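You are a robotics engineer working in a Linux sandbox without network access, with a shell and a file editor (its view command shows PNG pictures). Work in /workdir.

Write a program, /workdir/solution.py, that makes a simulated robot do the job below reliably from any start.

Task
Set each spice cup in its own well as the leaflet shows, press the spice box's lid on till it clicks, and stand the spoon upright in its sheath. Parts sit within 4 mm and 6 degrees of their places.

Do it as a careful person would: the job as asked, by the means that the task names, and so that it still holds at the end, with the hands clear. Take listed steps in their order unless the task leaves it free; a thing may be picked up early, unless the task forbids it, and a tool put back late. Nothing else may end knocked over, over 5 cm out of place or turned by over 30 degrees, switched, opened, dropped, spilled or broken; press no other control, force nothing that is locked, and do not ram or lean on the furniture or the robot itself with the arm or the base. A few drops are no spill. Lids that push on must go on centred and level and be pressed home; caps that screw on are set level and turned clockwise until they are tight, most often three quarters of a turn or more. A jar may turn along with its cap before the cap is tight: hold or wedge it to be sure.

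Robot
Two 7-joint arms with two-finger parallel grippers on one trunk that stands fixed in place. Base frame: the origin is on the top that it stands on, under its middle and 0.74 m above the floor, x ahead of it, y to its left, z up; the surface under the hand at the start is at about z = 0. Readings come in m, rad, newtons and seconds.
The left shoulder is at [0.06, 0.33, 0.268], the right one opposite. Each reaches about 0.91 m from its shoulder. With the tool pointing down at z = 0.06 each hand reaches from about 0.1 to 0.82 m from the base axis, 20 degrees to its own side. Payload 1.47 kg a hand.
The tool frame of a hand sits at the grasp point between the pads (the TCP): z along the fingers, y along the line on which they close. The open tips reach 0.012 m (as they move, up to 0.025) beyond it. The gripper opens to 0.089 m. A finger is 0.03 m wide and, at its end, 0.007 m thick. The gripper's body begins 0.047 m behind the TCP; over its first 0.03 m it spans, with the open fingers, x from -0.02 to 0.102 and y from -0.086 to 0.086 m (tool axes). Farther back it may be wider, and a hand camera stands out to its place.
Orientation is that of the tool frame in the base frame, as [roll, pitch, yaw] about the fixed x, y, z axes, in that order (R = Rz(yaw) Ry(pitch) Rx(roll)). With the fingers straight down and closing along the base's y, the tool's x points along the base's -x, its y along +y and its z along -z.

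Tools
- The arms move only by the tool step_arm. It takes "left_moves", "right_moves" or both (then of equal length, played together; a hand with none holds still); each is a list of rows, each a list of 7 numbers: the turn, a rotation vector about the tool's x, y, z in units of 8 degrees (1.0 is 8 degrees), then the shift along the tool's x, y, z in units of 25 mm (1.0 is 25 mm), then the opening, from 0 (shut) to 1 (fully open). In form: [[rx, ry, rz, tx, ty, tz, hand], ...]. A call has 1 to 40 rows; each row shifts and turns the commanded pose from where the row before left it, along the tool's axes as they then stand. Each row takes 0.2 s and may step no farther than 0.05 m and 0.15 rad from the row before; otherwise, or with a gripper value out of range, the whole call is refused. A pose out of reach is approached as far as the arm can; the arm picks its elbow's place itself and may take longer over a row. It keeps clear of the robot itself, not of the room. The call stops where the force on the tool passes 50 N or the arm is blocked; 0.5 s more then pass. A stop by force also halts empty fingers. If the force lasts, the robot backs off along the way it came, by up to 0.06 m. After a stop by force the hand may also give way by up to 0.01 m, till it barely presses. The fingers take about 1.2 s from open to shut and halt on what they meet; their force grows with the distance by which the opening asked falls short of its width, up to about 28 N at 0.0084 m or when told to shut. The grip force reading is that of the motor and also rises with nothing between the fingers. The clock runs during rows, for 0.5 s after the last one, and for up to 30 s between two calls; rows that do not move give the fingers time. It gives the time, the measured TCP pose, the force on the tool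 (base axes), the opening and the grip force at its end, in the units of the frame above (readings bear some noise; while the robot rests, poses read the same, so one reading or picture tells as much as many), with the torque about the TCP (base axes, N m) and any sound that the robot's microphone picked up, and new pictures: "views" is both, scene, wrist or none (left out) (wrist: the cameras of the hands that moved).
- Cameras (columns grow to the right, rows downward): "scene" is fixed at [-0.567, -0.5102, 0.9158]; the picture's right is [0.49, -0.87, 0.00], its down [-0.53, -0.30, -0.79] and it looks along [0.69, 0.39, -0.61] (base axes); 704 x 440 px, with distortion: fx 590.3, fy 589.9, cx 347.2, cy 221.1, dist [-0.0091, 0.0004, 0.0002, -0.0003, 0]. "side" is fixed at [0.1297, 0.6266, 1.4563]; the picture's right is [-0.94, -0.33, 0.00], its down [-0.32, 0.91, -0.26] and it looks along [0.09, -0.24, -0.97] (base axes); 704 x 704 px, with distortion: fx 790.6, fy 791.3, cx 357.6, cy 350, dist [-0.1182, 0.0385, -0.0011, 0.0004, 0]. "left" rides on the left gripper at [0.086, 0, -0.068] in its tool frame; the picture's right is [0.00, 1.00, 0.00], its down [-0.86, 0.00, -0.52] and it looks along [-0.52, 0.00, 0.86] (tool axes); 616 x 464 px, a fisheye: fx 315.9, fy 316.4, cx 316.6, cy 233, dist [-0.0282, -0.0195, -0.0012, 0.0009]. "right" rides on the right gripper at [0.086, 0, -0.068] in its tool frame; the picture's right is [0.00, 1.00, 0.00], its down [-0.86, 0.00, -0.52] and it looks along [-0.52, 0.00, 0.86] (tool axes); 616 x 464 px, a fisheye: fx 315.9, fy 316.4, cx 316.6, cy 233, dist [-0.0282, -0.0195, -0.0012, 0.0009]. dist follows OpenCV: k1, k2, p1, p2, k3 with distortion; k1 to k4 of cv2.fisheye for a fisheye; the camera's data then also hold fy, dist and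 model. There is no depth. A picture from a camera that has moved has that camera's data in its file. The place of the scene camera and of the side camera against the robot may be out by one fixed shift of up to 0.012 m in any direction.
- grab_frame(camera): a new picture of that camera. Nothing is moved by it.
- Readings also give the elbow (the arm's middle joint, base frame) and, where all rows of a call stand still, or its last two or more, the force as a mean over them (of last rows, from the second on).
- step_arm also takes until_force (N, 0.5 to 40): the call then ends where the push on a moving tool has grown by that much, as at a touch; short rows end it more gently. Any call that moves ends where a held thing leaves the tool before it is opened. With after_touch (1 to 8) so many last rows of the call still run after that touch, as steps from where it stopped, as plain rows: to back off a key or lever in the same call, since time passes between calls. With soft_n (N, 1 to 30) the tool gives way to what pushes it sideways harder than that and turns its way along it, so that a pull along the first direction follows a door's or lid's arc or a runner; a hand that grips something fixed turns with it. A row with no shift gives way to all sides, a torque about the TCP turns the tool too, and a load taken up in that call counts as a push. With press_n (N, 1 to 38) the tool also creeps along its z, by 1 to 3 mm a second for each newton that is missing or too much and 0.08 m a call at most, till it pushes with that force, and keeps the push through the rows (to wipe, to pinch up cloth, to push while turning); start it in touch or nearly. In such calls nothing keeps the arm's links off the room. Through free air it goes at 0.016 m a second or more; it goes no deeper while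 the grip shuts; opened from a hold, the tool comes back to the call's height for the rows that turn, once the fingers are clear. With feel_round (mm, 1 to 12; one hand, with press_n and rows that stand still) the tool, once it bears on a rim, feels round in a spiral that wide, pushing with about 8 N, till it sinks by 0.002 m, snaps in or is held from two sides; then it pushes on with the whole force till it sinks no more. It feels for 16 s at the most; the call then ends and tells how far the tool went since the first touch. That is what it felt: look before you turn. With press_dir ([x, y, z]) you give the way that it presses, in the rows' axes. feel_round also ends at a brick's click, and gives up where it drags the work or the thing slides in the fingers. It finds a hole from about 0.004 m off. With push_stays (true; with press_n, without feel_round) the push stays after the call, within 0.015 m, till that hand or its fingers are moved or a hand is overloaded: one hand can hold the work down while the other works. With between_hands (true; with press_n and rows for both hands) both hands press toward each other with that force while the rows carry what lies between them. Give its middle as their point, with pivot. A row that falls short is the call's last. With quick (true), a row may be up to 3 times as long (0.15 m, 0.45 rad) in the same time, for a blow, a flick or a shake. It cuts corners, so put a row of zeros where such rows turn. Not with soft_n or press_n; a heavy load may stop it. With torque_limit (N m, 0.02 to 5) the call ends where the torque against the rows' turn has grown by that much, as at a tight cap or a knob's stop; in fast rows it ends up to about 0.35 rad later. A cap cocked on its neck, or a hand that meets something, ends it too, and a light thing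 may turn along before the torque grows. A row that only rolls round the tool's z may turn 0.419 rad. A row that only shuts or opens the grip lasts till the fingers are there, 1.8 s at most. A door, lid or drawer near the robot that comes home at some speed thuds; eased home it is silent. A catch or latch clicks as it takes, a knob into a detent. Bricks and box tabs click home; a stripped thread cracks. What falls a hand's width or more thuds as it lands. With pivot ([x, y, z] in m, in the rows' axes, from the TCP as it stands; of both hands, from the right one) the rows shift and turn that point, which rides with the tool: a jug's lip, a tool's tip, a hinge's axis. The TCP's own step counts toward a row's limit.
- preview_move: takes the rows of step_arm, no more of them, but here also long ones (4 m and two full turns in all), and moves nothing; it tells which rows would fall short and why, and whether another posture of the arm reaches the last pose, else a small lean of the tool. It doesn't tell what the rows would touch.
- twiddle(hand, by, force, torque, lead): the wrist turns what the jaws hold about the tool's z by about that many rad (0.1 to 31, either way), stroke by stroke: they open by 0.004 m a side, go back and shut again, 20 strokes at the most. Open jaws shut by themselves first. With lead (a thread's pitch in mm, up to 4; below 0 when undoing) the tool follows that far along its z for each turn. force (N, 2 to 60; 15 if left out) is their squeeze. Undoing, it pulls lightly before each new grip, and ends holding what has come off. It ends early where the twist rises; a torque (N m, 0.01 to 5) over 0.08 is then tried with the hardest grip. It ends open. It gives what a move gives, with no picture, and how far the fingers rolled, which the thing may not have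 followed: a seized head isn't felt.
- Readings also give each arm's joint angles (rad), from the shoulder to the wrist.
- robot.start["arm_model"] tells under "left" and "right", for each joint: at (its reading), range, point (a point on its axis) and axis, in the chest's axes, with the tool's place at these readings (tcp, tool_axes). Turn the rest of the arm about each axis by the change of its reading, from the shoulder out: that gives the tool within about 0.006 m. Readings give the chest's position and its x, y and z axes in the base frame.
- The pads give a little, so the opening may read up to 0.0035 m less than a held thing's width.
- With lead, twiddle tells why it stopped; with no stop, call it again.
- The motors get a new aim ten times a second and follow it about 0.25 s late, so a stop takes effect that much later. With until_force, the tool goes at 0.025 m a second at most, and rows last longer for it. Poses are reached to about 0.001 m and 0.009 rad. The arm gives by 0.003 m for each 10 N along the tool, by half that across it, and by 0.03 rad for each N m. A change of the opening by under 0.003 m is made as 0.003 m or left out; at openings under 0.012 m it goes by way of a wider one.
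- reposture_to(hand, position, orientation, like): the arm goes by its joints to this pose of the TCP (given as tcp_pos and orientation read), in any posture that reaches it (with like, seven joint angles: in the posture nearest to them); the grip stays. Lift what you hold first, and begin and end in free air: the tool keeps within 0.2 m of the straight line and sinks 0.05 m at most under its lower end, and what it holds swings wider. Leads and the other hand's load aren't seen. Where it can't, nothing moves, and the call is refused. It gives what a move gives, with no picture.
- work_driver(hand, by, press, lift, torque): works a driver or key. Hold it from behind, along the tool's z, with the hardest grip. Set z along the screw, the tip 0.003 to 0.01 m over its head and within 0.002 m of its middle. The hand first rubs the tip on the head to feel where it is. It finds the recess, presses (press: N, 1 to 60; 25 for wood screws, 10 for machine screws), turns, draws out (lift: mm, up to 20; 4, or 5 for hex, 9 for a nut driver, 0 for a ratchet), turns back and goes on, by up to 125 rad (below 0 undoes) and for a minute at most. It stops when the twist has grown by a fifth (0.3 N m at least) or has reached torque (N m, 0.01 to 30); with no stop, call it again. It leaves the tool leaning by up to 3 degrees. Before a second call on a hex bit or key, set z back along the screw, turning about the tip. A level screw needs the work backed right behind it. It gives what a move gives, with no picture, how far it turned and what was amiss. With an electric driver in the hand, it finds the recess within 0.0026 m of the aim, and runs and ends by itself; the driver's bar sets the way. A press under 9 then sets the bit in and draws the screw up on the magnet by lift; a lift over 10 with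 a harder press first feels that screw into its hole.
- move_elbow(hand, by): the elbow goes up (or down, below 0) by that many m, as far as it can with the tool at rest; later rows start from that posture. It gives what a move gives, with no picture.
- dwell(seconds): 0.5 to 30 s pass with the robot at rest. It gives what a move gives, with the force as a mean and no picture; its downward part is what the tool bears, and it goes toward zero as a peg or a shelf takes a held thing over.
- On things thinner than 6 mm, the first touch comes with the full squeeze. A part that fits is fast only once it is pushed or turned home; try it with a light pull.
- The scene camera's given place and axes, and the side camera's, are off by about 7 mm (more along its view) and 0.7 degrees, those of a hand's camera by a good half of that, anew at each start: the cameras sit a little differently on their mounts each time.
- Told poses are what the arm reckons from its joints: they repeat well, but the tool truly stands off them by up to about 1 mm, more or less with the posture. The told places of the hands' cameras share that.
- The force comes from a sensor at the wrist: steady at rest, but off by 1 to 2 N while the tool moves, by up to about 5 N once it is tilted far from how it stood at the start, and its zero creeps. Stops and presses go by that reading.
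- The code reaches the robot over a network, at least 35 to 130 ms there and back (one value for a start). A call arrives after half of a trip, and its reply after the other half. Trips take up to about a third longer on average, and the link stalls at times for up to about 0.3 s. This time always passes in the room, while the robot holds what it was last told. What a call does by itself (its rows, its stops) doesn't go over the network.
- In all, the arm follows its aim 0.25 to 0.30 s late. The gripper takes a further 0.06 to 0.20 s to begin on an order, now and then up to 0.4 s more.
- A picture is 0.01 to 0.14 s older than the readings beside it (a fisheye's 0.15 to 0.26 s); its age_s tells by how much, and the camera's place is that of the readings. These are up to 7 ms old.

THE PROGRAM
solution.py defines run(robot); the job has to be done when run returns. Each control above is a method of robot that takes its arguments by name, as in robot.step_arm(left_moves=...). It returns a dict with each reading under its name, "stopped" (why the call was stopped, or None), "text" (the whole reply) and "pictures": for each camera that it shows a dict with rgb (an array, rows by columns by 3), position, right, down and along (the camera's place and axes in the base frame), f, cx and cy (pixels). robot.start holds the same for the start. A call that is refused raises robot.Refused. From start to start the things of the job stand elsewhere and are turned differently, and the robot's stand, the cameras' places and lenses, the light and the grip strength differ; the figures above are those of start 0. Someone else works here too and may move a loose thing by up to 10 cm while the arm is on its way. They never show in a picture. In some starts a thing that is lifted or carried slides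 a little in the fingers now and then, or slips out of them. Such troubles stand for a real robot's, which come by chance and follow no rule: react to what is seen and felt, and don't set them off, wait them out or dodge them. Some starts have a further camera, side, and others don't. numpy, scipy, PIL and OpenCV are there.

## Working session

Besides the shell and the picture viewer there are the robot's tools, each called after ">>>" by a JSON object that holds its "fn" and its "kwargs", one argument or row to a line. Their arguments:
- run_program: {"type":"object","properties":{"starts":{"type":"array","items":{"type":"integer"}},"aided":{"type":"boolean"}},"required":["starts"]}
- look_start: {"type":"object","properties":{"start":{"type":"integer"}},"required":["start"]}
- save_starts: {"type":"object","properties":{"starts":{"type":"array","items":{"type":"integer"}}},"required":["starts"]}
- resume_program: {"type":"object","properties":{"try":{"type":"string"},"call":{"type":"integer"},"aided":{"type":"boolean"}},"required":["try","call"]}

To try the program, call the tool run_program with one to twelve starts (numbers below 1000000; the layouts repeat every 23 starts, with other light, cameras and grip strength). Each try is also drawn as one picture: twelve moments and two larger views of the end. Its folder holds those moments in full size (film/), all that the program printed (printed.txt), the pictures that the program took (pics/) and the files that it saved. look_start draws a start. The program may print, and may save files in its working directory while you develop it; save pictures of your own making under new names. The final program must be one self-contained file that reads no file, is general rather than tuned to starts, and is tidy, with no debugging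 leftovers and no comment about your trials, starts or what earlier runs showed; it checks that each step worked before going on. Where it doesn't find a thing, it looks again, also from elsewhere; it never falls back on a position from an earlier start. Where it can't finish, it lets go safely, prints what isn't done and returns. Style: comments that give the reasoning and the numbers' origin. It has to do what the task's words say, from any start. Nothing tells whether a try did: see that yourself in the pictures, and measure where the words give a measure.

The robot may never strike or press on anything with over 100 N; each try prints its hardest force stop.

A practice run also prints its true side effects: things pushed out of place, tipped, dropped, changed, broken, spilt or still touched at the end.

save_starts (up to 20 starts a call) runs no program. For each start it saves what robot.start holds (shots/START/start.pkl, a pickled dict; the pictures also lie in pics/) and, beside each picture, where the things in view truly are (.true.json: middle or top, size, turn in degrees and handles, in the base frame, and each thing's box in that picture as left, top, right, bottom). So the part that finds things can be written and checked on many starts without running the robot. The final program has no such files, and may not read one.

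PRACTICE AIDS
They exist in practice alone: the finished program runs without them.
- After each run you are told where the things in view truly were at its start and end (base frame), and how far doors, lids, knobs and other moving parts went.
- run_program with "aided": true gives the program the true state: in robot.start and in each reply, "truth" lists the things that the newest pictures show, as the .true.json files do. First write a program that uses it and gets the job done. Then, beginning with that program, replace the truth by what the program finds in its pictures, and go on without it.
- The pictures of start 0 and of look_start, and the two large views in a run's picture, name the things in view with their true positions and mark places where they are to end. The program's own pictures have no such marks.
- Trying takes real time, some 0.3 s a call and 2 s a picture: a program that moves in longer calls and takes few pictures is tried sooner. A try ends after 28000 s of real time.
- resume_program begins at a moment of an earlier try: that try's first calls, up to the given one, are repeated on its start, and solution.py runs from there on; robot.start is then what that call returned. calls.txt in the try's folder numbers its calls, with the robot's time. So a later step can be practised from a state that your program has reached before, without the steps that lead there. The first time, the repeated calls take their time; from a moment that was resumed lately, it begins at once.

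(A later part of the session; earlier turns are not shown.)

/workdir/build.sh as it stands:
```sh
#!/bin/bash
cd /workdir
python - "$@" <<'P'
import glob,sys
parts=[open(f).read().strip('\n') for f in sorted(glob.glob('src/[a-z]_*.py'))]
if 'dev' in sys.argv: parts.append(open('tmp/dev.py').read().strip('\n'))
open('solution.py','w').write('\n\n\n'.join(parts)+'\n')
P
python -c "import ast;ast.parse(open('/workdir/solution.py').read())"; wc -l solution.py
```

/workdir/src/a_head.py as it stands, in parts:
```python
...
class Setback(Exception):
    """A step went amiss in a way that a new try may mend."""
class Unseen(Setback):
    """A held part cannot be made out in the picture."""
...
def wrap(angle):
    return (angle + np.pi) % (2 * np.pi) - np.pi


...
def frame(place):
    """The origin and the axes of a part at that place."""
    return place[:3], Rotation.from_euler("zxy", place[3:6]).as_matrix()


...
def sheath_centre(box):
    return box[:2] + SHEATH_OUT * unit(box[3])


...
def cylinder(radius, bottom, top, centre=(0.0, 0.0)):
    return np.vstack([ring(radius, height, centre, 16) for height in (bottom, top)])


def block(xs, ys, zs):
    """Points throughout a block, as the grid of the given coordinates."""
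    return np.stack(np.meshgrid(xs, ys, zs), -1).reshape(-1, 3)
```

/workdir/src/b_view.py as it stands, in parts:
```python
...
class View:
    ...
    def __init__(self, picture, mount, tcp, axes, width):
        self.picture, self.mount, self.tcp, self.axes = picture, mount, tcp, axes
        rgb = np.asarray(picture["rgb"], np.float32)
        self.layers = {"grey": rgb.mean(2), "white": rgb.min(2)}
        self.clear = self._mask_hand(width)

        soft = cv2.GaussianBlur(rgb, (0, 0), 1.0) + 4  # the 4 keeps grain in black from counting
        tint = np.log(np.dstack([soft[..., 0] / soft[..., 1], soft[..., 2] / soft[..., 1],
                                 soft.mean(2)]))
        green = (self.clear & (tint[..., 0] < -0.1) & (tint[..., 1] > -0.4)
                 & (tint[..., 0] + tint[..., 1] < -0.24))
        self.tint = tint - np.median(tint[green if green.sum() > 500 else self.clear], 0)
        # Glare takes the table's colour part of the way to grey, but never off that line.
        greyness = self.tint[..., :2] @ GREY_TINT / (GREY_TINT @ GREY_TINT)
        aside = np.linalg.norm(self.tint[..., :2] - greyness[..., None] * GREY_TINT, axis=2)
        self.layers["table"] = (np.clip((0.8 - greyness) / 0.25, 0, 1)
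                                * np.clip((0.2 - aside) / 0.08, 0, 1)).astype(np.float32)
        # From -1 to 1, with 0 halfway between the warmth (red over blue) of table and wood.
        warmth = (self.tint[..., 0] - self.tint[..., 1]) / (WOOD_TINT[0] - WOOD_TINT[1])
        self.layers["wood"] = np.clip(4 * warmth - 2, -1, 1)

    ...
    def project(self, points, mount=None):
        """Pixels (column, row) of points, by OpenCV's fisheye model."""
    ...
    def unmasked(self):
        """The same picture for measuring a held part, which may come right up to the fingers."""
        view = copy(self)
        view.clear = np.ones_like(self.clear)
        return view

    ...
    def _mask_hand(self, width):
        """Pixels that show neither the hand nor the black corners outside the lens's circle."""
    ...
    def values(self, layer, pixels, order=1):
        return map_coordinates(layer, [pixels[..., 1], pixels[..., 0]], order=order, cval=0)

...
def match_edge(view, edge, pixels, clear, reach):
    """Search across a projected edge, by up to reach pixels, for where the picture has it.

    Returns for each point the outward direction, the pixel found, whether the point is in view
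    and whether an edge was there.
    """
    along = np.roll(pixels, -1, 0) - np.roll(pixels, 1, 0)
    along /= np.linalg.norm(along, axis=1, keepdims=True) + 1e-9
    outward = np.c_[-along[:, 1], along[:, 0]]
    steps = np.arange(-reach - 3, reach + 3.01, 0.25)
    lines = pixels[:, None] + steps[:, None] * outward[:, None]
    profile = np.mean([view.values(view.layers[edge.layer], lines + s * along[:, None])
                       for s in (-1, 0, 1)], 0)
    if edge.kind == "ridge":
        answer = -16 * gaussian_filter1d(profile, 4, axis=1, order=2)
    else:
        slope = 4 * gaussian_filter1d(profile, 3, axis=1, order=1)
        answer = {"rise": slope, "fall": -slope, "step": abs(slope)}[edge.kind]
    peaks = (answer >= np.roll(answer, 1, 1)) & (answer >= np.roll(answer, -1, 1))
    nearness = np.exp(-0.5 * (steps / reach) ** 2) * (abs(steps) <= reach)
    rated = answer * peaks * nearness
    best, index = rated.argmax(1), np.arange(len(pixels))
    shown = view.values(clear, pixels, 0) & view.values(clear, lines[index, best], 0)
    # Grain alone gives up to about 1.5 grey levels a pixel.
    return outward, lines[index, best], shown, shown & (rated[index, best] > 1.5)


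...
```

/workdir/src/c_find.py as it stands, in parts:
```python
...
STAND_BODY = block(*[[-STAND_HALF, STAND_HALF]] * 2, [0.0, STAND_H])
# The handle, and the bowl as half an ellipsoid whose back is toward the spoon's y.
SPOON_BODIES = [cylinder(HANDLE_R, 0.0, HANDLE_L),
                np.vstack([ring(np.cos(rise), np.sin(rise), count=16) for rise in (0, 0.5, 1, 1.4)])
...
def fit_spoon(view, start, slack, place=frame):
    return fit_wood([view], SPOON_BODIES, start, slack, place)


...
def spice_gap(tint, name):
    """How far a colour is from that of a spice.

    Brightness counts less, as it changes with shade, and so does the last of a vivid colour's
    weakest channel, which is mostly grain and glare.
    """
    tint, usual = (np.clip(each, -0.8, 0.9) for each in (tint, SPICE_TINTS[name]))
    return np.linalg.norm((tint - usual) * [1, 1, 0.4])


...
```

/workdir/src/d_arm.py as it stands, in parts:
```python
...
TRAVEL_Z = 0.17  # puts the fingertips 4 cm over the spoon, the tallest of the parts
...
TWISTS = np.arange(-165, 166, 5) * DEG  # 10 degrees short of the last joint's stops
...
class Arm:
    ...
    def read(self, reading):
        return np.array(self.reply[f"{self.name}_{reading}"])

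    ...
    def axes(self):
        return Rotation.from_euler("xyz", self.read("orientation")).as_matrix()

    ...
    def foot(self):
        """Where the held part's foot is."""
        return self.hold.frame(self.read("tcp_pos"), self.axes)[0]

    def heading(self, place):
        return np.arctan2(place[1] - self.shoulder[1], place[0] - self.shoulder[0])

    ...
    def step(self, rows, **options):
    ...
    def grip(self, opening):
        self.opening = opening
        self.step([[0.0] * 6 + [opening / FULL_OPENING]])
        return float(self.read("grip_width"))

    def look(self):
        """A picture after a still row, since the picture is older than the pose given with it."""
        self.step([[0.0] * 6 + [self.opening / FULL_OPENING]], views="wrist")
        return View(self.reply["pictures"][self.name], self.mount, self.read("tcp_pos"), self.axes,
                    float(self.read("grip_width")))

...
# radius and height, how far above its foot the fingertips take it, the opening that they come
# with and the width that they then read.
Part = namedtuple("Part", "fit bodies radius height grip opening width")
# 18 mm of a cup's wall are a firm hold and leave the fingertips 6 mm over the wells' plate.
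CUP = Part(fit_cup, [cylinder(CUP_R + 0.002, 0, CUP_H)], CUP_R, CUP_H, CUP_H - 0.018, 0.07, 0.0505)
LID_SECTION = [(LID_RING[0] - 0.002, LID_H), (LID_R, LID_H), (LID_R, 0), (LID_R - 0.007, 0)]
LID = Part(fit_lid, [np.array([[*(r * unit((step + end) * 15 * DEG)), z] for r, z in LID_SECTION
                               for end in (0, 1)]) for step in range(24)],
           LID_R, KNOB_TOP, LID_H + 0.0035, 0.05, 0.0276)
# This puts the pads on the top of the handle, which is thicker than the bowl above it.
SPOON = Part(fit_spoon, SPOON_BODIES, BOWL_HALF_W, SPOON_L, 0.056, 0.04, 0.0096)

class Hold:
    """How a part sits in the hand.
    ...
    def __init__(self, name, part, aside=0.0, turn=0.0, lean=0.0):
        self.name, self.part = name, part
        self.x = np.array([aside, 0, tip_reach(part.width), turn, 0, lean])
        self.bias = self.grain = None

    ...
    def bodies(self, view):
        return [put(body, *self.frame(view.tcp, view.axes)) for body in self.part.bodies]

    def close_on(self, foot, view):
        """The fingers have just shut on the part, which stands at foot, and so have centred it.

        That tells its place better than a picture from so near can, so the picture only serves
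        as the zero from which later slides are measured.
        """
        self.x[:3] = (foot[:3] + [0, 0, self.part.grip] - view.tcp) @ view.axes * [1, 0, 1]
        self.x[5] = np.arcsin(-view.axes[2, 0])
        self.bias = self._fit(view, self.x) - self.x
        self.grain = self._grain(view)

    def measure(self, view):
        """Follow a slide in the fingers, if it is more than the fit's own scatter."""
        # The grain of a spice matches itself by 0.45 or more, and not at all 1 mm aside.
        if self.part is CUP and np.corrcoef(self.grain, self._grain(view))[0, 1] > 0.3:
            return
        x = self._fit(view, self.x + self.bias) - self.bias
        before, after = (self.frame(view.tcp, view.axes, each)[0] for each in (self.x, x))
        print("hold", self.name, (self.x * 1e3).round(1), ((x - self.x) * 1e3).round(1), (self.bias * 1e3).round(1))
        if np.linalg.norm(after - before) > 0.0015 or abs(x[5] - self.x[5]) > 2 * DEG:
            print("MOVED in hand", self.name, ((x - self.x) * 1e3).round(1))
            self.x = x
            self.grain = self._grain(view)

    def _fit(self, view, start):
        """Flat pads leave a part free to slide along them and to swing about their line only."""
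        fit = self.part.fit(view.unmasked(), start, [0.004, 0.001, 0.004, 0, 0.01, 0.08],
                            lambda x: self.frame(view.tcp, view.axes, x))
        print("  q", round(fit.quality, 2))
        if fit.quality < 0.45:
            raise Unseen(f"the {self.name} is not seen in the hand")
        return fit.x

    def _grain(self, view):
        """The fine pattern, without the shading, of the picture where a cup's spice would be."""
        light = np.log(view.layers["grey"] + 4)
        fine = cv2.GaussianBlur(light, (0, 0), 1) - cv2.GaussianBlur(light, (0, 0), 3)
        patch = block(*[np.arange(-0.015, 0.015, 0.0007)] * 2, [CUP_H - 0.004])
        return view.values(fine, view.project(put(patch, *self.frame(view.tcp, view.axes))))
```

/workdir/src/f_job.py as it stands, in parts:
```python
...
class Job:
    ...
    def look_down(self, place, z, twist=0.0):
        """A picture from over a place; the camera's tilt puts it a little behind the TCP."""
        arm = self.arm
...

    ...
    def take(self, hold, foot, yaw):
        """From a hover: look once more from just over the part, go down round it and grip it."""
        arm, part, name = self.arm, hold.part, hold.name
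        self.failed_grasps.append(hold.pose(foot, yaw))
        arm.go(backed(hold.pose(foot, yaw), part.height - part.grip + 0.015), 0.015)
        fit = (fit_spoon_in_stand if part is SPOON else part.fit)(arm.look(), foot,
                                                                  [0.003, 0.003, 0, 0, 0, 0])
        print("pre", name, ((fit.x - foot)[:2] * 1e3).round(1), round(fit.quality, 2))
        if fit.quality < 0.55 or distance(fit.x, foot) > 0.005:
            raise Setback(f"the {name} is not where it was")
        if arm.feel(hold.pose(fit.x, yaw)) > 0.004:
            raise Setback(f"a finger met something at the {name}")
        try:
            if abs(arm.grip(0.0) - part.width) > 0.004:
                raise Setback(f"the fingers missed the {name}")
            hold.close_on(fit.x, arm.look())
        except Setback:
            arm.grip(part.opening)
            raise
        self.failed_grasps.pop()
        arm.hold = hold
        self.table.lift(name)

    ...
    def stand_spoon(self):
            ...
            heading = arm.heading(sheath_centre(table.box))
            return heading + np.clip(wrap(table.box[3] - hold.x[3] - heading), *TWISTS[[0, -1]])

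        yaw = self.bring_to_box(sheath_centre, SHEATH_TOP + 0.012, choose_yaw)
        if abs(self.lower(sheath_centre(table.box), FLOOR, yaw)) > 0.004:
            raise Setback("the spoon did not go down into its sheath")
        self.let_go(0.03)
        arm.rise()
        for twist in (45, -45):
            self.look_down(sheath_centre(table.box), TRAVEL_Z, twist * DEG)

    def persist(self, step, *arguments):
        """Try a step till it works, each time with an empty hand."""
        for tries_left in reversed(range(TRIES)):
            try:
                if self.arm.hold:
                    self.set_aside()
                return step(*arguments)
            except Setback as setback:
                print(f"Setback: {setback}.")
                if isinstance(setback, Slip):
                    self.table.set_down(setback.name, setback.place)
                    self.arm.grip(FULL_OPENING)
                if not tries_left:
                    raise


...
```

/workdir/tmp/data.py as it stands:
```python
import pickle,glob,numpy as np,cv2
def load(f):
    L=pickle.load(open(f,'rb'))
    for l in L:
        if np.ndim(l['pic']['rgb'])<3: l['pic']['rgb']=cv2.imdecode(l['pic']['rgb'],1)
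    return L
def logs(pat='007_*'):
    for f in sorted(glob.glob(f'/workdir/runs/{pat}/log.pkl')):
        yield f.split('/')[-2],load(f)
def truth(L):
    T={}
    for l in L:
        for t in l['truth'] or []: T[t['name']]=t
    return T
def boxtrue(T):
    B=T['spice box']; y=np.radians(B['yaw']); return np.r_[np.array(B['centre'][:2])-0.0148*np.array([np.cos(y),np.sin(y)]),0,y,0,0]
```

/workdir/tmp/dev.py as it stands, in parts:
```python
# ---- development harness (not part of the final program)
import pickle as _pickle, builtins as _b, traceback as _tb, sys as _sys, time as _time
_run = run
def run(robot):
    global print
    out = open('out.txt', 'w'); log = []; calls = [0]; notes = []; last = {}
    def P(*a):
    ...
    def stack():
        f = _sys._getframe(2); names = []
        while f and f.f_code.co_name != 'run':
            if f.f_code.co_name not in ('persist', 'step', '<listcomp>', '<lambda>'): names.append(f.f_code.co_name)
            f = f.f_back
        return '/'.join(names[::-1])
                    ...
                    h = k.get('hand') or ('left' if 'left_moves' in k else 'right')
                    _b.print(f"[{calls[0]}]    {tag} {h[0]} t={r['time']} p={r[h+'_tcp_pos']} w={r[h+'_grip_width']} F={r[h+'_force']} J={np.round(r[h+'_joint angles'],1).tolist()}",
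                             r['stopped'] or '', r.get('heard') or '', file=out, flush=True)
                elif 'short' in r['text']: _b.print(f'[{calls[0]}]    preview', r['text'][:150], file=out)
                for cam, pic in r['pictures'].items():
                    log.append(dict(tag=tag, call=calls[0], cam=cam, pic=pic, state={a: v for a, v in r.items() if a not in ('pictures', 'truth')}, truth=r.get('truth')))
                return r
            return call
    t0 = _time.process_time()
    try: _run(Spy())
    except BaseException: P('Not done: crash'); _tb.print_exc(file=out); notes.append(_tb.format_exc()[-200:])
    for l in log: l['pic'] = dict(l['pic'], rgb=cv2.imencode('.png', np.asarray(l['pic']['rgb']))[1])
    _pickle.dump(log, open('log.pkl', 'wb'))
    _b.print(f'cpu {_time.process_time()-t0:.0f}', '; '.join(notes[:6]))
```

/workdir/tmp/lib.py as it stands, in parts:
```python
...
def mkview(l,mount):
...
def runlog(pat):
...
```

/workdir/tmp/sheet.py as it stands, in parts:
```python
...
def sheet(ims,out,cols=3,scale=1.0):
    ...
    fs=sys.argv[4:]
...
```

>>> {"fn": "run_program", "kwargs": {
  "starts": [25,5,6,7],
  "aided": true
}}

```text
start 25: the program ran to its end; ended at 1038 s after 564 calls; force stops 0; side effects: none; picture: runs/014_start25/film.png
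truly, at the start (base frame, m): spice box middle [0.336, 0.124, 0.02], turned -135.0 degrees; salt cup middle [0.284, 0.368, 0.021], turned -55.0 degrees; turmeric cup middle [0.129, -0.135, 0.021], turned 45.0 degrees; chilli cup middle [0.2, 0.276, 0.021], turned -43.0 degrees; cardamom cup middle [0.638, 0.519, 0.021], turned -67.0 degrees; mustard seed cup middle [0.497, 0.07, 0.021], turned 87.0 degrees; coriander cup middle [0.23, -0.105, 0.021], turned 104.0 degrees; cumin cup middle [0.114, 0.105, 0.021], turned 101.0 degrees; spice spoon middle [0.479, 0.428, 0.055], turned -170.0 degrees; spice box lid middle [0.576, 0.253, 0.027], turned -136.0 degrees; spoon stand middle [0.479, 0.428, 0.014], turned -170.0 degrees; leaflet middle [0.558, -0.077, 0.133], turned -135.0 degrees
truly, at the end (base frame, m): spice box middle [0.336, 0.124, 0.02], turned -135.0 degrees; salt cup middle [0.347, 0.134, 0.025], turned -99.0 degrees; turmeric cup middle [0.301, 0.09, 0.025], turned 50.0 degrees; chilli cup middle [0.364, 0.073, 0.025], turned -58.0 degrees; cardamom cup middle [0.408, 0.117, 0.025], turned -100.0 degrees; mustard seed cup middle [0.391, 0.18, 0.025], turned 18.0 degrees; coriander cup middle [0.33, 0.197, 0.025], turned 154.0 degrees; cumin cup middle [0.285, 0.151, 0.025], turned 58.0 degrees; spice spoon middle [0.525, 0.389, 0.005], turned -100.0 degrees; spice box lid middle [0.347, 0.134, 0.049], turned -161.0 degrees; second socket switch middle [0.281, -0.493, 0.407], turned to -7.0 degrees (shut -7.0, open 7.0); leaflet middle [0.558, -0.077, 0.133], turned -135.0 degrees
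truly, parts that move: second socket switch turns from -7 (shut) to 7 (open) degrees: -7 at the start, -7 to -7 on the way, -7 at the end
cpu 98 [70] Setback: the chilli is not where it was.; [76] MOVED chilli; [295] MOVED in hand spoon [-8.100e+00  1.000e-01  7.000e-01  0.000e+00  1.900e+00 -2.679e+02]; [299] Setback: the spoon did not go down into its sheath.; [302] MOVED in hand spoon [  5.   -0.2  -0.3   0.   -2.5 195.1]; [358] Setback: the spoon is not found.

start 5: the program ran to its end; ended at 593 s after 326 calls; force stops 0; side effects: none; picture: runs/014_start5/film.png
truly, at the start (base frame, m): spice box middle [0.419, 0.118, 0.02], turned -138.0 degrees; salt cup middle [0.527, 0.517, 0.021], turned 85.0 degrees; turmeric cup middle [0.203, 0.071, 0.021], turned -65.0 degrees; chilli cup middle [0.398, 0.373, 0.021], turned -124.0 degrees; cardamom cup middle [0.274, 0.458, 0.021], turned 152.0 degrees; mustard seed cup middle [0.327, -0.075, 0.021], turned -25.0 degrees; coriander cup middle [0.314, 0.261, 0.021], turned -140.0 degrees; cumin cup middle [0.233, 0.161, 0.021], turned -144.0 degrees; spice spoon middle [0.602, 0.48, 0.055], turned -116.0 degrees; spice box lid middle [0.716, 0.353, 0.027], turned 128.0 degrees; leaflet middle [0.593, -0.042, 0.133], turned -135.0 degrees; spoon stand middle [0.602, 0.48, 0.014], turned -116.0 degrees
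truly, at the end (base frame, m): spice box middle [0.419, 0.118, 0.02], turned -138.0 degrees; salt cup middle [0.43, 0.128, 0.025], turned -75.0 degrees; turmeric cup middle [0.382, 0.085, 0.025], turned 24.0 degrees; chilli cup middle [0.443, 0.066, 0.025], turned -40.0 degrees; cardamom cup middle [0.491, 0.108, 0.025], turned 104.0 degrees; mustard seed cup middle [0.477, 0.171, 0.025], turned -94.0 degrees; coriander cup middle [0.417, 0.19, 0.025], turned 159.0 degrees; cumin cup middle [0.369, 0.148, 0.025], turned -145.0 degrees; spice spoon middle [0.614, 0.423, 0.005], turned -129.0 degrees; spice box lid middle [0.43, 0.128, 0.049], turned 75.0 degrees; leaflet middle [0.593, -0.042, 0.133], turned -135.0 degrees
cpu 31 [241] MOVED in hand spoon [-1.060e+01  1.000e-01  4.100e+00  0.000e+00  8.400e+00 -2.315e+02]; [245] Setback: the spoon did not go down into its sheath.; [248] MOVED in hand spoon [  9.7  -0.8  -0.6   0.    7.7 225.3]; [267] Setback: the spoon is not seen in the hand.; [284] MOVED in hand spoon [ -11.2    0.3    3.6    0.    17.8 -239.5]; [288] Setback: the spoon did not go down into its sheath.

start 6: the program ran to its end; ended at 580 s after 339 calls; force stops 0; side effects: none; picture: runs/014_start6/film.png
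truly, at the start (base frame, m): spice box middle [0.364, 0.141, 0.02], turned -135.0 degrees; salt cup middle [0.422, 0.396, 0.021], turned 100.0 degrees; turmeric cup middle [0.204, 0.001, 0.021], turned -54.0 degrees; chilli cup middle [0.191, 0.289, 0.021], turned -86.0 degrees; cardamom cup middle [0.286, 0.356, 0.021], turned -52.0 degrees; mustard seed cup middle [0.274, -0.059, 0.021], turned -71.0 degrees; coriander cup middle [0.105, 0.207, 0.021], turned 103.0 degrees; cumin cup middle [0.149, 0.089, 0.021], turned 128.0 degrees; spice spoon middle [0.719, 0.421, 0.055], turned -106.0 degrees; spice box lid middle [0.585, 0.298, 0.027], turned -138.0 degrees; leaflet middle [0.567, -0.046, 0.133], turned -134.0 degrees
truly, at the end (base frame, m): spice box middle [0.364, 0.141, 0.02], turned -135.0 degrees; salt cup middle [0.374, 0.152, 0.025], turned 60.0 degrees; turmeric cup middle [0.329, 0.106, 0.025], turned 42.0 degrees; chilli cup middle [0.391, 0.089, 0.025], turned -135.0 degrees; cardamom cup middle [0.436, 0.134, 0.025], turned -71.0 degrees; mustard seed cup middle [0.419, 0.196, 0.025], turned -83.0 degrees; coriander cup middle [0.357, 0.214, 0.025], turned 97.0 degrees; cumin cup middle [0.312, 0.168, 0.025], turned 110.0 degrees; spice spoon middle [0.719, 0.422, 0.055], turned -56.0 degrees; spice box lid middle [0.374, 0.151, 0.049], turned -165.0 degrees; second socket switch middle [0.316, -0.458, 0.407], turned to -7.0 degrees (shut -7.0, open 7.0); leaflet middle [0.567, -0.046, 0.133], turned -134.0 degrees
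truly, parts that move: second socket switch turns from -7 (shut) to 7 (open) degrees: -7 at the start, -7 to -7 on the way, -7 at the end
cpu 27 [275] MOVED in hand spoon [-9.200e+00  1.000e-01  1.800e+00  0.000e+00  1.700e+00 -2.397e+02]; [279] Setback: the spoon did not go down into its sheath.; [282] MOVED in hand spoon [  8.   -0.   -2.2   0.   -3.4 208.3]; [304] MOVED in hand spoon [-9.30e+00 -1.00e-01  1.80e+00  0.00e+00  8.30e+00 -2.17e+02]; [308] Setback: the spoon did not go down into its sheath.; [311] MOVED in hand spoon [ 10.1   0.   -3.2   0.   -4.2 156. ]

start 7: the program ran to its end; ended at 595 s after 335 calls; force stops 0; side effects: none; picture: runs/014_start7/film.png
truly, at the start (base frame, m): spice box middle [0.406, 0.144, 0.02], turned 147.0 degrees; salt cup middle [0.446, 0.402, 0.021], turned 49.0 degrees; turmeric cup middle [0.065, -0.124, 0.021], turned 171.0 degrees; chilli cup middle [0.167, 0.261, 0.021], turned 25.0 degrees; cardamom cup middle [0.306, 0.387, 0.021], turned 6.0 degrees; mustard seed cup middle [0.274, 0.285, 0.021], turned -52.0 degrees; coriander cup middle [0.285, -0.012, 0.021], turned 8.0 degrees; cumin cup middle [0.128, 0.025, 0.021], turned -141.0 degrees; spice spoon middle [0.514, 0.544, 0.055], turned -148.0 degrees; spice box lid middle [0.598, 0.3, 0.027], turned -135.0 degrees; leaflet middle [0.586, -0.038, 0.133], turned -134.0 degrees; spoon stand middle [0.514, 0.544, 0.014], turned -148.0 degrees
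truly, at the end (base frame, m): spice box middle [0.406, 0.144, 0.02], turned 147.0 degrees; salt cup middle [0.418, 0.136, 0.025], turned -6.0 degrees; turmeric cup middle [0.364, 0.172, 0.025], turned -143.0 degrees; chilli cup middle [0.361, 0.107, 0.025], turned 70.0 degrees; cardamom cup middle [0.416, 0.073, 0.025], turned 82.0 degrees; mustard seed cup middle [0.472, 0.101, 0.025], turned 96.0 degrees; coriander cup middle [0.476, 0.166, 0.025], turned -22.0 degrees; cumin cup middle [0.421, 0.201, 0.025], turned -93.0 degrees; spice spoon middle [0.454, 0.521, 0.005], turned -103.0 degrees; spice box lid middle [0.418, 0.137, 0.049], turned -175.0 degrees; leaflet middle [0.586, -0.038, 0.133], turned -134.0 degrees
cpu 34 [279] MOVED in hand spoon [-9.600e+00 -2.000e-01  1.000e+00  0.000e+00  4.600e+00 -2.523e+02]; [283] Setback: the spoon did not go down into its sheath.; [286] MOVED in hand spoon [ 3.600e+00 -1.000e-01  1.200e+00  0.000e+00 -1.000e-01  1.252e+02]; [299] Setback: the spoon is not where it was.; [307] Setback: the spoon is not where it was.; [317] Setback: the spoon is not where it was.
```

```bash
cd /workdir/tmp; grep -E "^\[(29[0-9]|30[0-5])\]" ../runs/014_start25/out.txt | cut -c1-150; python - <<'E'
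from lib import *
L,M=runlog('014_start25'); ims=[]
for c,l in L.items():
    if 287<c<303:
        v=mkview(l,M[l['cam']]); t=[t for t in l['truth'] if t['name']=='spice spoon']
        print(c,l['tag'],[(((t['centre']-v.tcp)@v.axes*1e3).round(1),t['tilt']) for t in t])
        h=Hold('spoon',SPOON); ims.append(np.ascontiguousarray(l['pic']['rgb'][130:430,166:466,::-1]))
        ims.append(cv2.cvtColor(((v.layers['wood'][130:430,166:466]+1)*127).astype(np.uint8),cv2.COLOR_GRAY2BGR))
sheet(ims[::2]+ims[1::2],'a.png',len(ims)//2,0.9)
E
```

```text
[290]    stand_spoon/take/feel l t=495.2 p=[0.4802, 0.4276, 0.0838] w=0.0395 F=[0.0, -0.4, 0.1] J=[-0.1, 0.1, -0.1, 2.4, 0.0, 0.7, -0.1]  
[291]    stand_spoon/take/grip l t=496.9 p=[0.4802, 0.4276, 0.0838] w=0.0095 F=[0.1, -0.5, 0.3] J=[-0.1, 0.1, -0.1, 2.4, 0.0, 0.7, -0.1]  
[292]    stand_spoon/take/look l t=497.7 p=[0.4802, 0.4276, 0.0838] w=0.0095 F=[0.0, -0.4, 0.2] J=[-0.1, 0.1, -0.1, 2.4, 0.0, 0.7, -0.1]  
[292]   q 0.59
[293]    stand_spoon/bring_to_box/carry/lift/go l t=499.7 p=[0.4797, 0.4274, 0.1704] w=0.0095 F=[0.1, -0.8, 0.2] J=[-0.1, -0.1, -0.1, 2.3, -0.0, 0.9, 
[294]    stand_spoon/bring_to_box/carry/go l t=505.6 p=[0.2623, 0.0495, 0.17] w=0.0095 F=[0.1, -0.5, 0.2] J=[0.3, -0.4, 0.6, 2.6, 0.3, 0.9, 1.5]  
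[295]    stand_spoon/bring_to_box/look l t=506.5 p=[0.2628, 0.0495, 0.17] w=0.0095 F=[0.1, -0.5, 0.0] J=[0.3, -0.4, 0.6, 2.6, 0.3, 0.9, 1.5]  
[295]   q 0.92
[295] hold spoon [-8.0000e-01 -0.0000e+00  2.3800e+01  3.1416e+03  0.0000e+00 -3.0000e+00] [-8.100e+00  1.000e-01  7.000e-01  0.000e+00  1.900e+00 -2.
[295] MOVED in hand spoon [-8.100e+00  1.000e-01  7.000e-01  0.000e+00  1.900e+00 -2.679e+02]
[295] box [-0.   0.4  0.  -0.2  0.   0. ] 0.97 0.62
[296]    stand_spoon/bring_to_box/go l t=508.3 p=[0.2616, 0.0499, 0.1342] w=0.0095 F=[0.2, -0.3, 0.7] J=[0.2, -0.3, 0.8, 2.6, -0.0, 0.9, 1.8]  
[297]    stand_spoon/bring_to_box/look l t=509.1 p=[0.2617, 0.0499, 0.1344] w=0.0095 F=[0.0, -0.4, 0.6] J=[0.2, -0.3, 0.8, 2.6, -0.0, 0.9, 1.8]  
[297]   q 0.91
[297] hold spoon [-8.9000e+00  1.0000e-01  2.4500e+01  3.1416e+03  1.9000e+00 -2.7090e+02] [-0.6 -0.   0.1  0.   2.3  5.6] [ 10.5   0.2  -1.5   0.    
[297] box [ 0.1 -0.4  0.  -5.6  0.   0. ] 0.88 0.63
[298]    stand_spoon/bring_to_box/go l t=510.1 p=[0.2629, 0.0505, 0.1343] w=0.0095 F=[0.0, -0.5, 0.8] J=[0.2, -0.3, 0.8, 2.6, -0.0, 0.9, 1.8]  
[299]    stand_spoon/lower/feel l t=511.4 p=[0.2625, 0.0503, 0.1316] w=0.0095 F=[0.1, -0.5, 0.5] J=[0.2, -0.3, 0.8, 2.6, -0.0, 0.9, 1.8] stopped in ro
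[299] high 45.6
[299] Setback: the spoon did not go down into its sheath.
[300]    set_aside/carry/lift/go l t=512.6 p=[0.2628, 0.0504, 0.172] w=0.0095 F=[-0.1, -0.2, 0.4] J=[0.3, -0.4, 0.8, 2.5, 0.0, 1.0, 1.8]  
[301]    set_aside/carry/go l t=518.5 p=[0.4771, 0.4312, 0.1719] w=0.0095 F=[0.2, -0.5, 0.5] J=[-0.4, -0.0, 0.3, 2.2, -0.3, 1.0, 2.0]  
[302]    set_aside/look l t=519.4 p=[0.4773, 0.4307, 0.172] w=0.0095 F=[0.3, -0.6, 0.5] J=[-0.4, -0.0, 0.3, 2.2, -0.3, 1.0, 2.0]  
[302]   q 0.67
[302] hold spoon [-8.9000e+00  1.0000e-01  2.4500e+01  3.1416e+03  1.9000e+00 -2.7090e+02] [  5.   -0.2  -0.3   0.   -2.5 195.1] [ 10.5   0.2  -1.5   
[302] MOVED in hand spoon [  5.   -0.2  -0.3   0.   -2.5 195.1]
[303]    set_aside/go l t=521.4 p=[0.4783, 0.4305, 0.115] w=0.0095 F=[-0.1, -0.4, 0.2] J=[-0.5, 0.0, 0.3, 2.3, -0.1, 0.8, 1.8]  
[304]    set_aside/lower/feel l t=522.9 p=[0.4788, 0.4295, 0.1075] w=0.0095 F=[-0.1, -0.4, 0.8] J=[-0.5, 0.1, 0.3, 2.3, -0.1, 0.8, 1.9] stopped in row
[304] high 23.1
[305]    set_aside/let_go/grip l t=524.4 p=[0.4788, 0.4295, 0.1074] w=0.0395 F=[0.1, -0.3, 0.3] J=[-0.5, 0.1, 0.3, 2.3, -0.1, 0.8, 1.9]  
289 stand_spoon/take/look [(array([-0.5, -0.9, 90.1]), 0)]
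292 stand_spoon/take/look [(array([-1.2, -0.4, 28.8]), 0)]
295 stand_spoon/bring_to_box/look [(array([-1.1, -0.3, 29. ]), 0)]
297 stand_spoon/bring_to_box/look [(array([-1.1, -0.7, 29.1]), 15)]
302 set_aside/look [(array([-0.9,  0.2, 28.8]), 15)]
```

View /workdir/tmp/a.png

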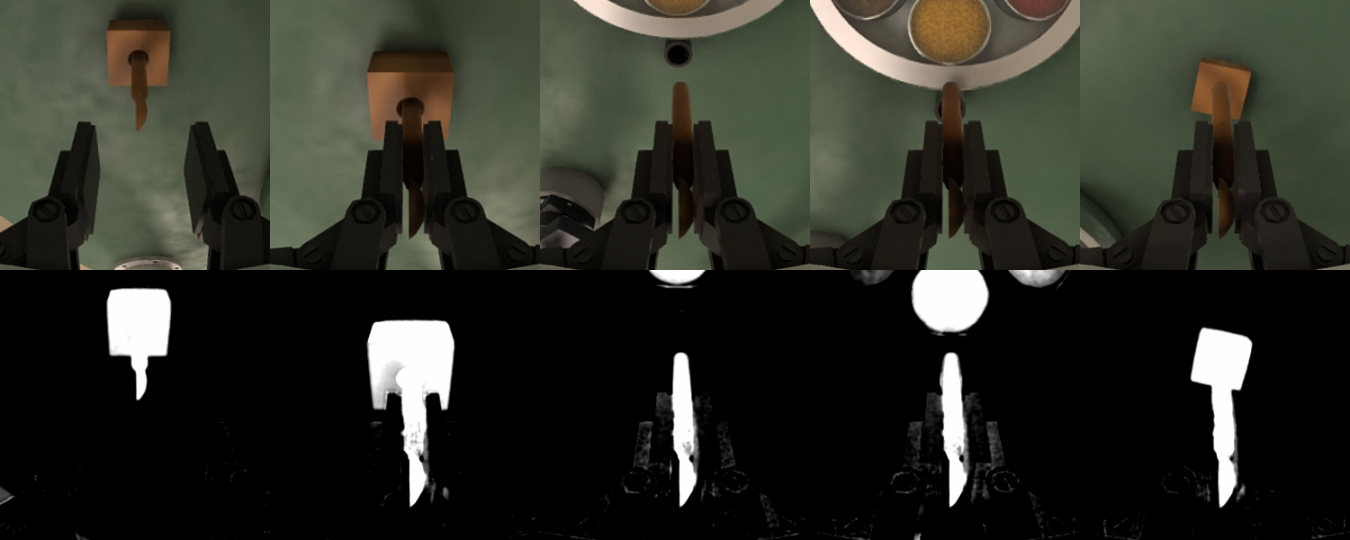

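```bash
cd /workdir/tmp; cat > slides.py <<'E'
import sys
from data import *
from scipy.spatial.transform import Rotation
np.set_printoptions(precision=1,suppress=True,linewidth=200)
n=0
for pat in sys.argv[1:]:
  for f in sorted(glob.glob(f'/workdir/runs/{pat}*/log.pkl')):
    L=pickle.load(open(f,'rb')); ref=None
    for l in L:
        h=l['cam']; st=l['state']; tcp=np.array(st[h+'_tcp_pos']); A=Rotation.from_euler('xyz',st[h+'_orientation']).as_matrix()
        if st[h+'_gripper_force']<10 or not l['truth']: ref=None; continue
        c=[t for t in l['truth'] if t['name'].endswith(('cup','lid','spoon'))]
        if not c: continue
        t=min(c,key=lambda t:np.linalg.norm(t['centre']-tcp)); p=(t['centre']-tcp)@A*1e3; lean=np.degrees(np.arcsin(-A[2,0]))
        if ref is None: ref=(p,lean); n+=1; continue
        if np.linalg.norm(p-ref[0])>1.8 or abs(abs(lean-ref[1])-t['tilt'])>1.5: print(f.split('/')[-2],l['call'],l['tag'],t['name'],p-ref[0],t['tilt'],round(lean-ref[1]))
print(n,'holds')
E
python slides.py 012 013 014; cat > t27.py <<'E'
from lib import *
for pat in ('014_start25','014_start5','014_start6','014_start7'):
    L,M=runlog(pat); n=0
    for c,l in L.items():
        if l['tag']!='stand_spoon/bring_to_box/look': continue
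        v=mkview(l,M[l['cam']]); t=[t for t in l['truth'] if t['name']=='spice spoon'][0]
        if t['tilt']>1: continue
        p=np.array(t['centre'])-[0,0,.0505]
        h=Hold('spoon',SPOON,turn=np.round(wrap(t['yaw']*DEG-np.arctan2(v.axes[0,1],-v.axes[1,1]))/np.pi)*np.pi); h.x[:3]=(p+[0,0,SPOON.grip]-v.tcp)@v.axes
        for sl in ([0.004, 0.001, 0.004, 0, 0.01, 0.08],[0.002, 0.001, 0.004, 0, 0.01, 0.03]):
            f=fit_spoon(v.unmasked(),h.x,sl,lambda x:h.frame(v.tcp,v.axes,x))
            print(pat,c,((f.x-h.x)*1e3).round(1),round(f.quality,2),((h.frame(v.tcp,v.axes,f.x)[0]-p)@v.axes*1e3).round(1))
E
python t27.py
```

```text
014_start5 241 stand_spoon/bring_to_box/look spice spoon [-0.6 -0.5  1.9] 0 0
014_start5 243 stand_spoon/bring_to_box/look spice spoon [-0.2 -0.1  2.2] 13 -13
014_start5 248 set_aside/look spice spoon [0.  0.  4.3] 12 -13
014_start5 286 stand_spoon/bring_to_box/look spice spoon [ 0.1 -0.5 -1.9] 14 -14
014_start5 291 set_aside/look spice spoon [ 0.4  0.2 -1.8] 14 -14
115 holds
014_start25 295 [ -0.7   0.7   1.9   0.    5.7 -47.7] 0.94 [-3.1  0.5  1.8]
014_start25 295 [ -1.6   0.6   2.8   0.    8.8 -28.5] 0.93 [-2.9  0.3  2.7]
014_start5 241 [ -1.7   0.7   3.4   0.    6.  -37.3] 0.88 [-3.8  0.6  3.4]
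014_start5 241 [  0.3   0.7   2.    0.    7.  -50.5] 0.87 [-2.5  0.5  1.9]
014_start5 284 [ -1.8   0.7   2.4   0.    6.  -39.7] 0.89 [-3.8  0.5  2.4]
014_start5 284 [ -0.7   0.7   2.    0.    9.7 -28.7] 0.87 [-2.1  0.2  2. ]
014_start6 275 [ -1.5   0.3   1.9   0.    3.9 -51. ] 0.87 [-4.1  0.4  1.9]
014_start6 275 [ -1.4   0.3   1.8   0.    1.5 -40.5] 0.87 [-3.4  0.5  1.8]
014_start6 304 [ -0.1   0.7  -1.7   0.    4.8 -24.9] 0.77 [-1.2  0.4 -1.7]
014_start6 304 [ -0.8   0.8  -0.9   0.    2.2 -12.2] 0.77 [-1.3  0.7 -0.9]
014_start7 279 [ -1.1   0.1   1.    0.    5.7 -44.4] 0.85 [-3.4 -0.2  0.9]
014_start7 279 [ -1.2   0.1   1.4   0.    5.  -31.4] 0.84 [-2.8 -0.2  1.4]
```

```bash
cd /workdir/tmp; cat > t28.py <<'E'
from lib import *
ims=[]
for pat in ('014_start25','014_start5','014_start6','014_start7'):
    L,M=runlog(pat); n=0
    for c,l in L.items():
        if l['tag']!='stand_spoon/bring_to_box/look': continue
        v=mkview(l,M[l['cam']]); t=[t for t in l['truth'] if t['name']=='spice spoon'][0]
        p=np.array(t['centre'])-[0,0,.0505]; print(t)
        h=Hold('spoon',SPOON,turn=np.round(wrap(t['yaw']*DEG-np.arctan2(v.axes[0,1],-v.axes[1,1]))/np.pi)*np.pi); h.x[:3]=(p+[0,0,SPOON.grip]-v.tcp)@v.axes
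        im=cv2.resize(np.clip(v.picture['rgb'][:,:,::-1]*1.6,0,255).astype(np.uint8),None,fx=4,fy=4,interpolation=cv2.INTER_CUBIC)
        for b in h.bodies(v): cv2.polylines(im,[cv2.convexHull(((v.project(b)+.5)*4).astype(np.int32))],True,(0,255,0),1)
        u=(v.project(p)*4).astype(int); ims.append(im[u[1]-60:u[1]+760,u[0]-130:u[0]+130]); break
sheet(ims,'a.png',4,1)
E
python t28.py
```

```text
{'name': 'spice spoon', 'centre': [0.262, 0.049, 0.141], 'size': [0.019, 0.01, 0.101], 'yaw': -135.0, 'tilt': 0, 'foot_top_z': [0.09, 0.191]}
{'name': 'spice spoon', 'centre': [0.341, 0.046, 0.139], 'size': [0.019, 0.01, 0.101], 'yaw': -138.0, 'tilt': 0, 'foot_top_z': [0.088, 0.189]}
{'name': 'spice spoon', 'centre': [0.289, 0.066, 0.138], 'size': [0.019, 0.01, 0.101], 'yaw': -135.0, 'tilt': 0, 'foot_top_z': [0.088, 0.189]}
{'name': 'spice spoon', 'centre': [0.315, 0.203, 0.119], 'size': [0.019, 0.01, 0.101], 'yaw': 147.0, 'tilt': 0, 'foot_top_z': [0.068, 0.169]}
```

View /workdir/tmp/a.png

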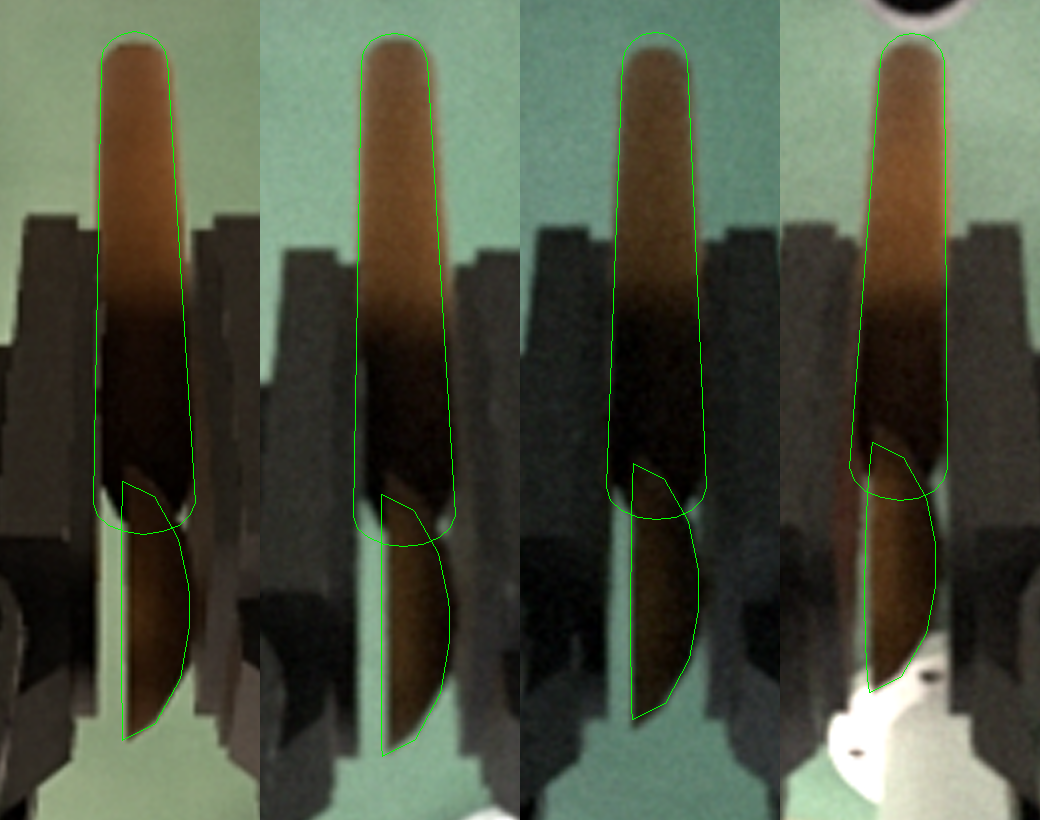

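```bash
cd /workdir && python - <<'E'
def sub(f,a,b):
    f='/workdir/'+f; s=open(f).read(); assert s.count(a)==1,(f,a,s.count(a)); open(f,'w').write(s.replace(a,b))
sub('src/c_find.py','''# The handle, and the bowl as half an ellipsoid whose back is toward the spoon's y.
SPOON_BODIES = [cylinder(HANDLE_R, 0.0, HANDLE_L),''','''# The handle with its rounded ends, and the bowl as half an ellipsoid with its back toward y.
SPOON_BODIES = [np.vstack([cylinder(HANDLE_R, 0.0025, HANDLE_L - 0.0025),
                           cylinder(HANDLE_R - 0.002, 0.0, HANDLE_L)]),''')
sub('tmp/dev.py','''    t0 = _time.process_time()
''','''    _persist = Job.persist; index = [0]; snaps = {}
    state = _pickle.loads(_zlib.decompress(_b64.b64decode(_STATE))) if _STATE else None
    def persist(job, step):
        index[0] += 1
        if state and index[0] < state['index']: return
        if state and index[0] == state['index']:
            job.table.__dict__.update(state['table']); job.arm = job.arms[state['arm']]; calls[0] = state['call']
            for a, m in zip(job.arms, state['mounts']): a.mount[:] = m; a.opening = float(a.read('grip_width'))
        def snapped():
            snaps[calls[0]] = _zlib.compress(_pickle.dumps(dict(index=index[0], call=calls[0], table=job.table.__dict__, arm=job.arms.index(job.arm), mounts=[a.mount for a in job.arms])))
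            P('STEP', index[0]); return step()
        return _persist(job, snapped)
    Job.persist = persist
    t0 = _time.process_time()
''')
sub('tmp/dev.py',"import pickle as _pickle,","import zlib as _zlib, base64 as _b64, pickle as _pickle,")
sub('tmp/dev.py',"_run = run\n","_run = run\n_STATE = None\n")
sub('tmp/dev.py',"    _pickle.dump(log, open('log.pkl', 'wb'))\n","    _pickle.dump(log, open('log.pkl', 'wb')); _pickle.dump(snaps, open('snaps.pkl', 'wb'))\n")
sub('tmp/dev.py',"('persist', 'step',","('persist', 'snapped', 'step',")
sub('build.sh',"if 'dev' in sys.argv: parts.append(open('tmp/dev.py').read().strip('\\n'))","""if 'dev' in sys.argv:
    d=open('tmp/dev.py').read().strip('\\n')
    if len(sys.argv)>2:
        import pickle,base64
        S=pickle.load(open(f'runs/{sys.argv[2]}/snaps.pkl','rb')); print(list(S))
        d=d.replace('_STATE = None','_STATE = '+repr(base64.b64encode(S[int(sys.argv[3])])))
    parts.append(d)""")
sub('src/f_job.py','def persist(self, step, *arguments):','def persist(self, step):')
sub('src/f_job.py','return step(*arguments)','return step()')
E
cd tmp; sed -i 's/for sl in .*/for sl in ([0.0005, 0.001, 0.004, 0, 0.01, 0.08],):/' t27.py; python t27.py
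```

```text
014_start25 295 [  0.1   0.6   1.1   0.    5.7 -29.7] 0.95 [-1.3  0.5  1. ]
014_start5 241 [  0.    0.6   2.    0.    2.3 -31.9] 0.9 [-1.8  0.7  2. ]
014_start5 284 [  0.2   0.5   0.6   0.    1.1 -42.6] 0.9 [-1.9  0.5  0.5]
014_start6 275 [  0.1   0.2   0.2   0.    1.2 -34.3] 0.88 [-1.5  0.5  0.2]
014_start6 304 [ 0.2  0.5 -1.6  0.   1.8 -8.5] 0.76 [-0.1  0.4 -1.6]
014_start7 279 [  0.1  -0.    0.5   0.    3.5 -39.8] 0.84 [-2.1 -0.2  0.4]
```

```bash
cd /workdir && python - <<'E'
def sub(f,a,b):
    f='/workdir/'+f; s=open(f).read(); assert s.count(a)==1,(f,a,s.count(a)); open(f,'w').write(s.replace(a,b))
f='src/d_arm.py'
s=open('/workdir/'+f).read(); i=s.index('    def close_on')
open('/workdir/'+f,'w').write(s[:i]+'''    def close_on(self, foot, view):
        """The fingers have just shut on the part, which stands at foot, and so have centred it."""
        self.x[:3] = (foot[:3] + [0, 0, self.part.grip] - view.tcp) @ view.axes * [1, 0, 1]
        self.x[5] = np.arcsin(-view.axes[2, 0])
        self.grain = self._grain(view, self.x)

    def measure(self, view):
        """Flat pads leave a part free to slide down along them and to swing about their line."""
        if self.part is CUP:
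            x = self._follow_grain(view)
        else:
            fit = self.part.fit(view.unmasked(), self.x, [0.0005, 0.001, 0.004, 0, 0.01, 0.08],
                                lambda x: self.frame(view.tcp, view.axes, x))
            print("hold", self.name, ((fit.x - self.x) * 1e3).round(1), round(fit.quality, 2))
            x = fit.x if fit.quality > 0.45 else None
        if x is None:
            raise Unseen(f"the {self.name} cannot be made out in the hand")
        if abs(x[2] - self.x[2]) > 0.0015 or abs(x[5] - self.x[5]) > self.part.scatter:
            print("MOVED in hand", self.name, ((x - self.x) * 1e3).round(1).tolist())
        self.x[2] = x[2]
        if abs(x[5] - self.x[5]) > self.part.scatter:
            self.x[5] = x[5]

    def _follow_grain(self, view):
        """The pads hide too much of a cup's rim, so it is followed by the grain of its spice."""
        def match(x):
            return np.corrcoef(self.grain, self._grain(view, x))[0, 1]

        # The grain matches itself by 0.45 or more, and by chance by up to 0.25.
        if match(self.x) > 0.45:
            return self.x
        best = max((self.x + [0, 0, slide, 0, 0, swing * DEG] for swing in np.arange(-12, 13, 1.5)
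                    for slide in np.arange(-0.002, 0.014, 0.0004)), key=match)
        print("grain", round(match(self.x), 2), round(match(best), 2))
        return best if match(best) > 0.3 else None

    def _grain(self, view, x):
        patch = block(*[np.arange(-0.015, 0.015, 0.0007)] * 2, [CUP_H - 0.004])
        return view.values(view.layers["grain"],
                           view.project(put(patch, *self.frame(view.tcp, view.axes, x))))
''')
sub(f,'self.bias = self.grain = None','self.grain = None')
sub(f,'''# with and the width that they then read.
Part = namedtuple("Part", "fit bodies radius height grip opening width")''','''# with, the width that they then read, and the scatter in the measure of its swing in the hand.
Part = namedtuple("Part", "fit bodies radius height grip opening width scatter")''')
sub(f,'CUP_R, CUP_H, CUP_H - 0.018, 0.07, 0.0505)','CUP_R, CUP_H, CUP_H - 0.018,\n           0.07, 0.0505, 2 * DEG)')
sub(f,'0.05, 0.0276)','0.05, 0.0276, 0.8 * DEG)')
sub(f,'0.04, 0.0096)','0.04, 0.0096, 4 * DEG)')
sub('src/b_view.py','''        self.clear = self._mask_hand(width)
''','''        self.clear = self._mask_hand(width)
        light = np.log(self.layers["grey"] + 4)  # the 4 keeps noise in black from counting
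        self.layers["grain"] = (cv2.GaussianBlur(light, (0, 0), 1)
                                - cv2.GaussianBlur(light, (0, 0), 3))
''')
sub('src/b_view.py',"(0, 0), 1.0) + 4  # the 4 keeps grain in black from counting","(0, 0), 1.0) + 4")
sub('src/b_view.py',"# Grain alone gives","# Noise alone gives")
sub('src/c_find.py',"which is mostly grain and glare","which is mostly noise and glare")
f='src/f_job.py'
sub(f,'''        try:
            if abs(arm.grip(0.0) - part.width) > 0.004:
                raise Setback(f"the fingers missed the {name}")
            hold.close_on(fit.x, arm.look())
        except Setback:
            arm.grip(part.opening)
            raise
''','''        if abs(arm.grip(0.0) - part.width) > 0.004:
            arm.grip(part.opening)
            raise Setback(f"the fingers missed the {name}")
        hold.close_on(fit.x, arm.look())
''')
sub(f,'''        for twist in (45, -45):
            self.look_down(sheath_centre(table.box), TRAVEL_Z, twist * DEG)
''','''        sheath = sheath_centre(table.box)
        for aside in (50, -50):
            twist = wrap(table.box[3] + (180 + aside) * DEG - arm.heading(sheath))
            self.look_down(sheath, TRAVEL_Z, np.clip(twist, *TWISTS[[0, -1]]))
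''')
E
./build.sh dev
```

```text
1403 solution.py
```

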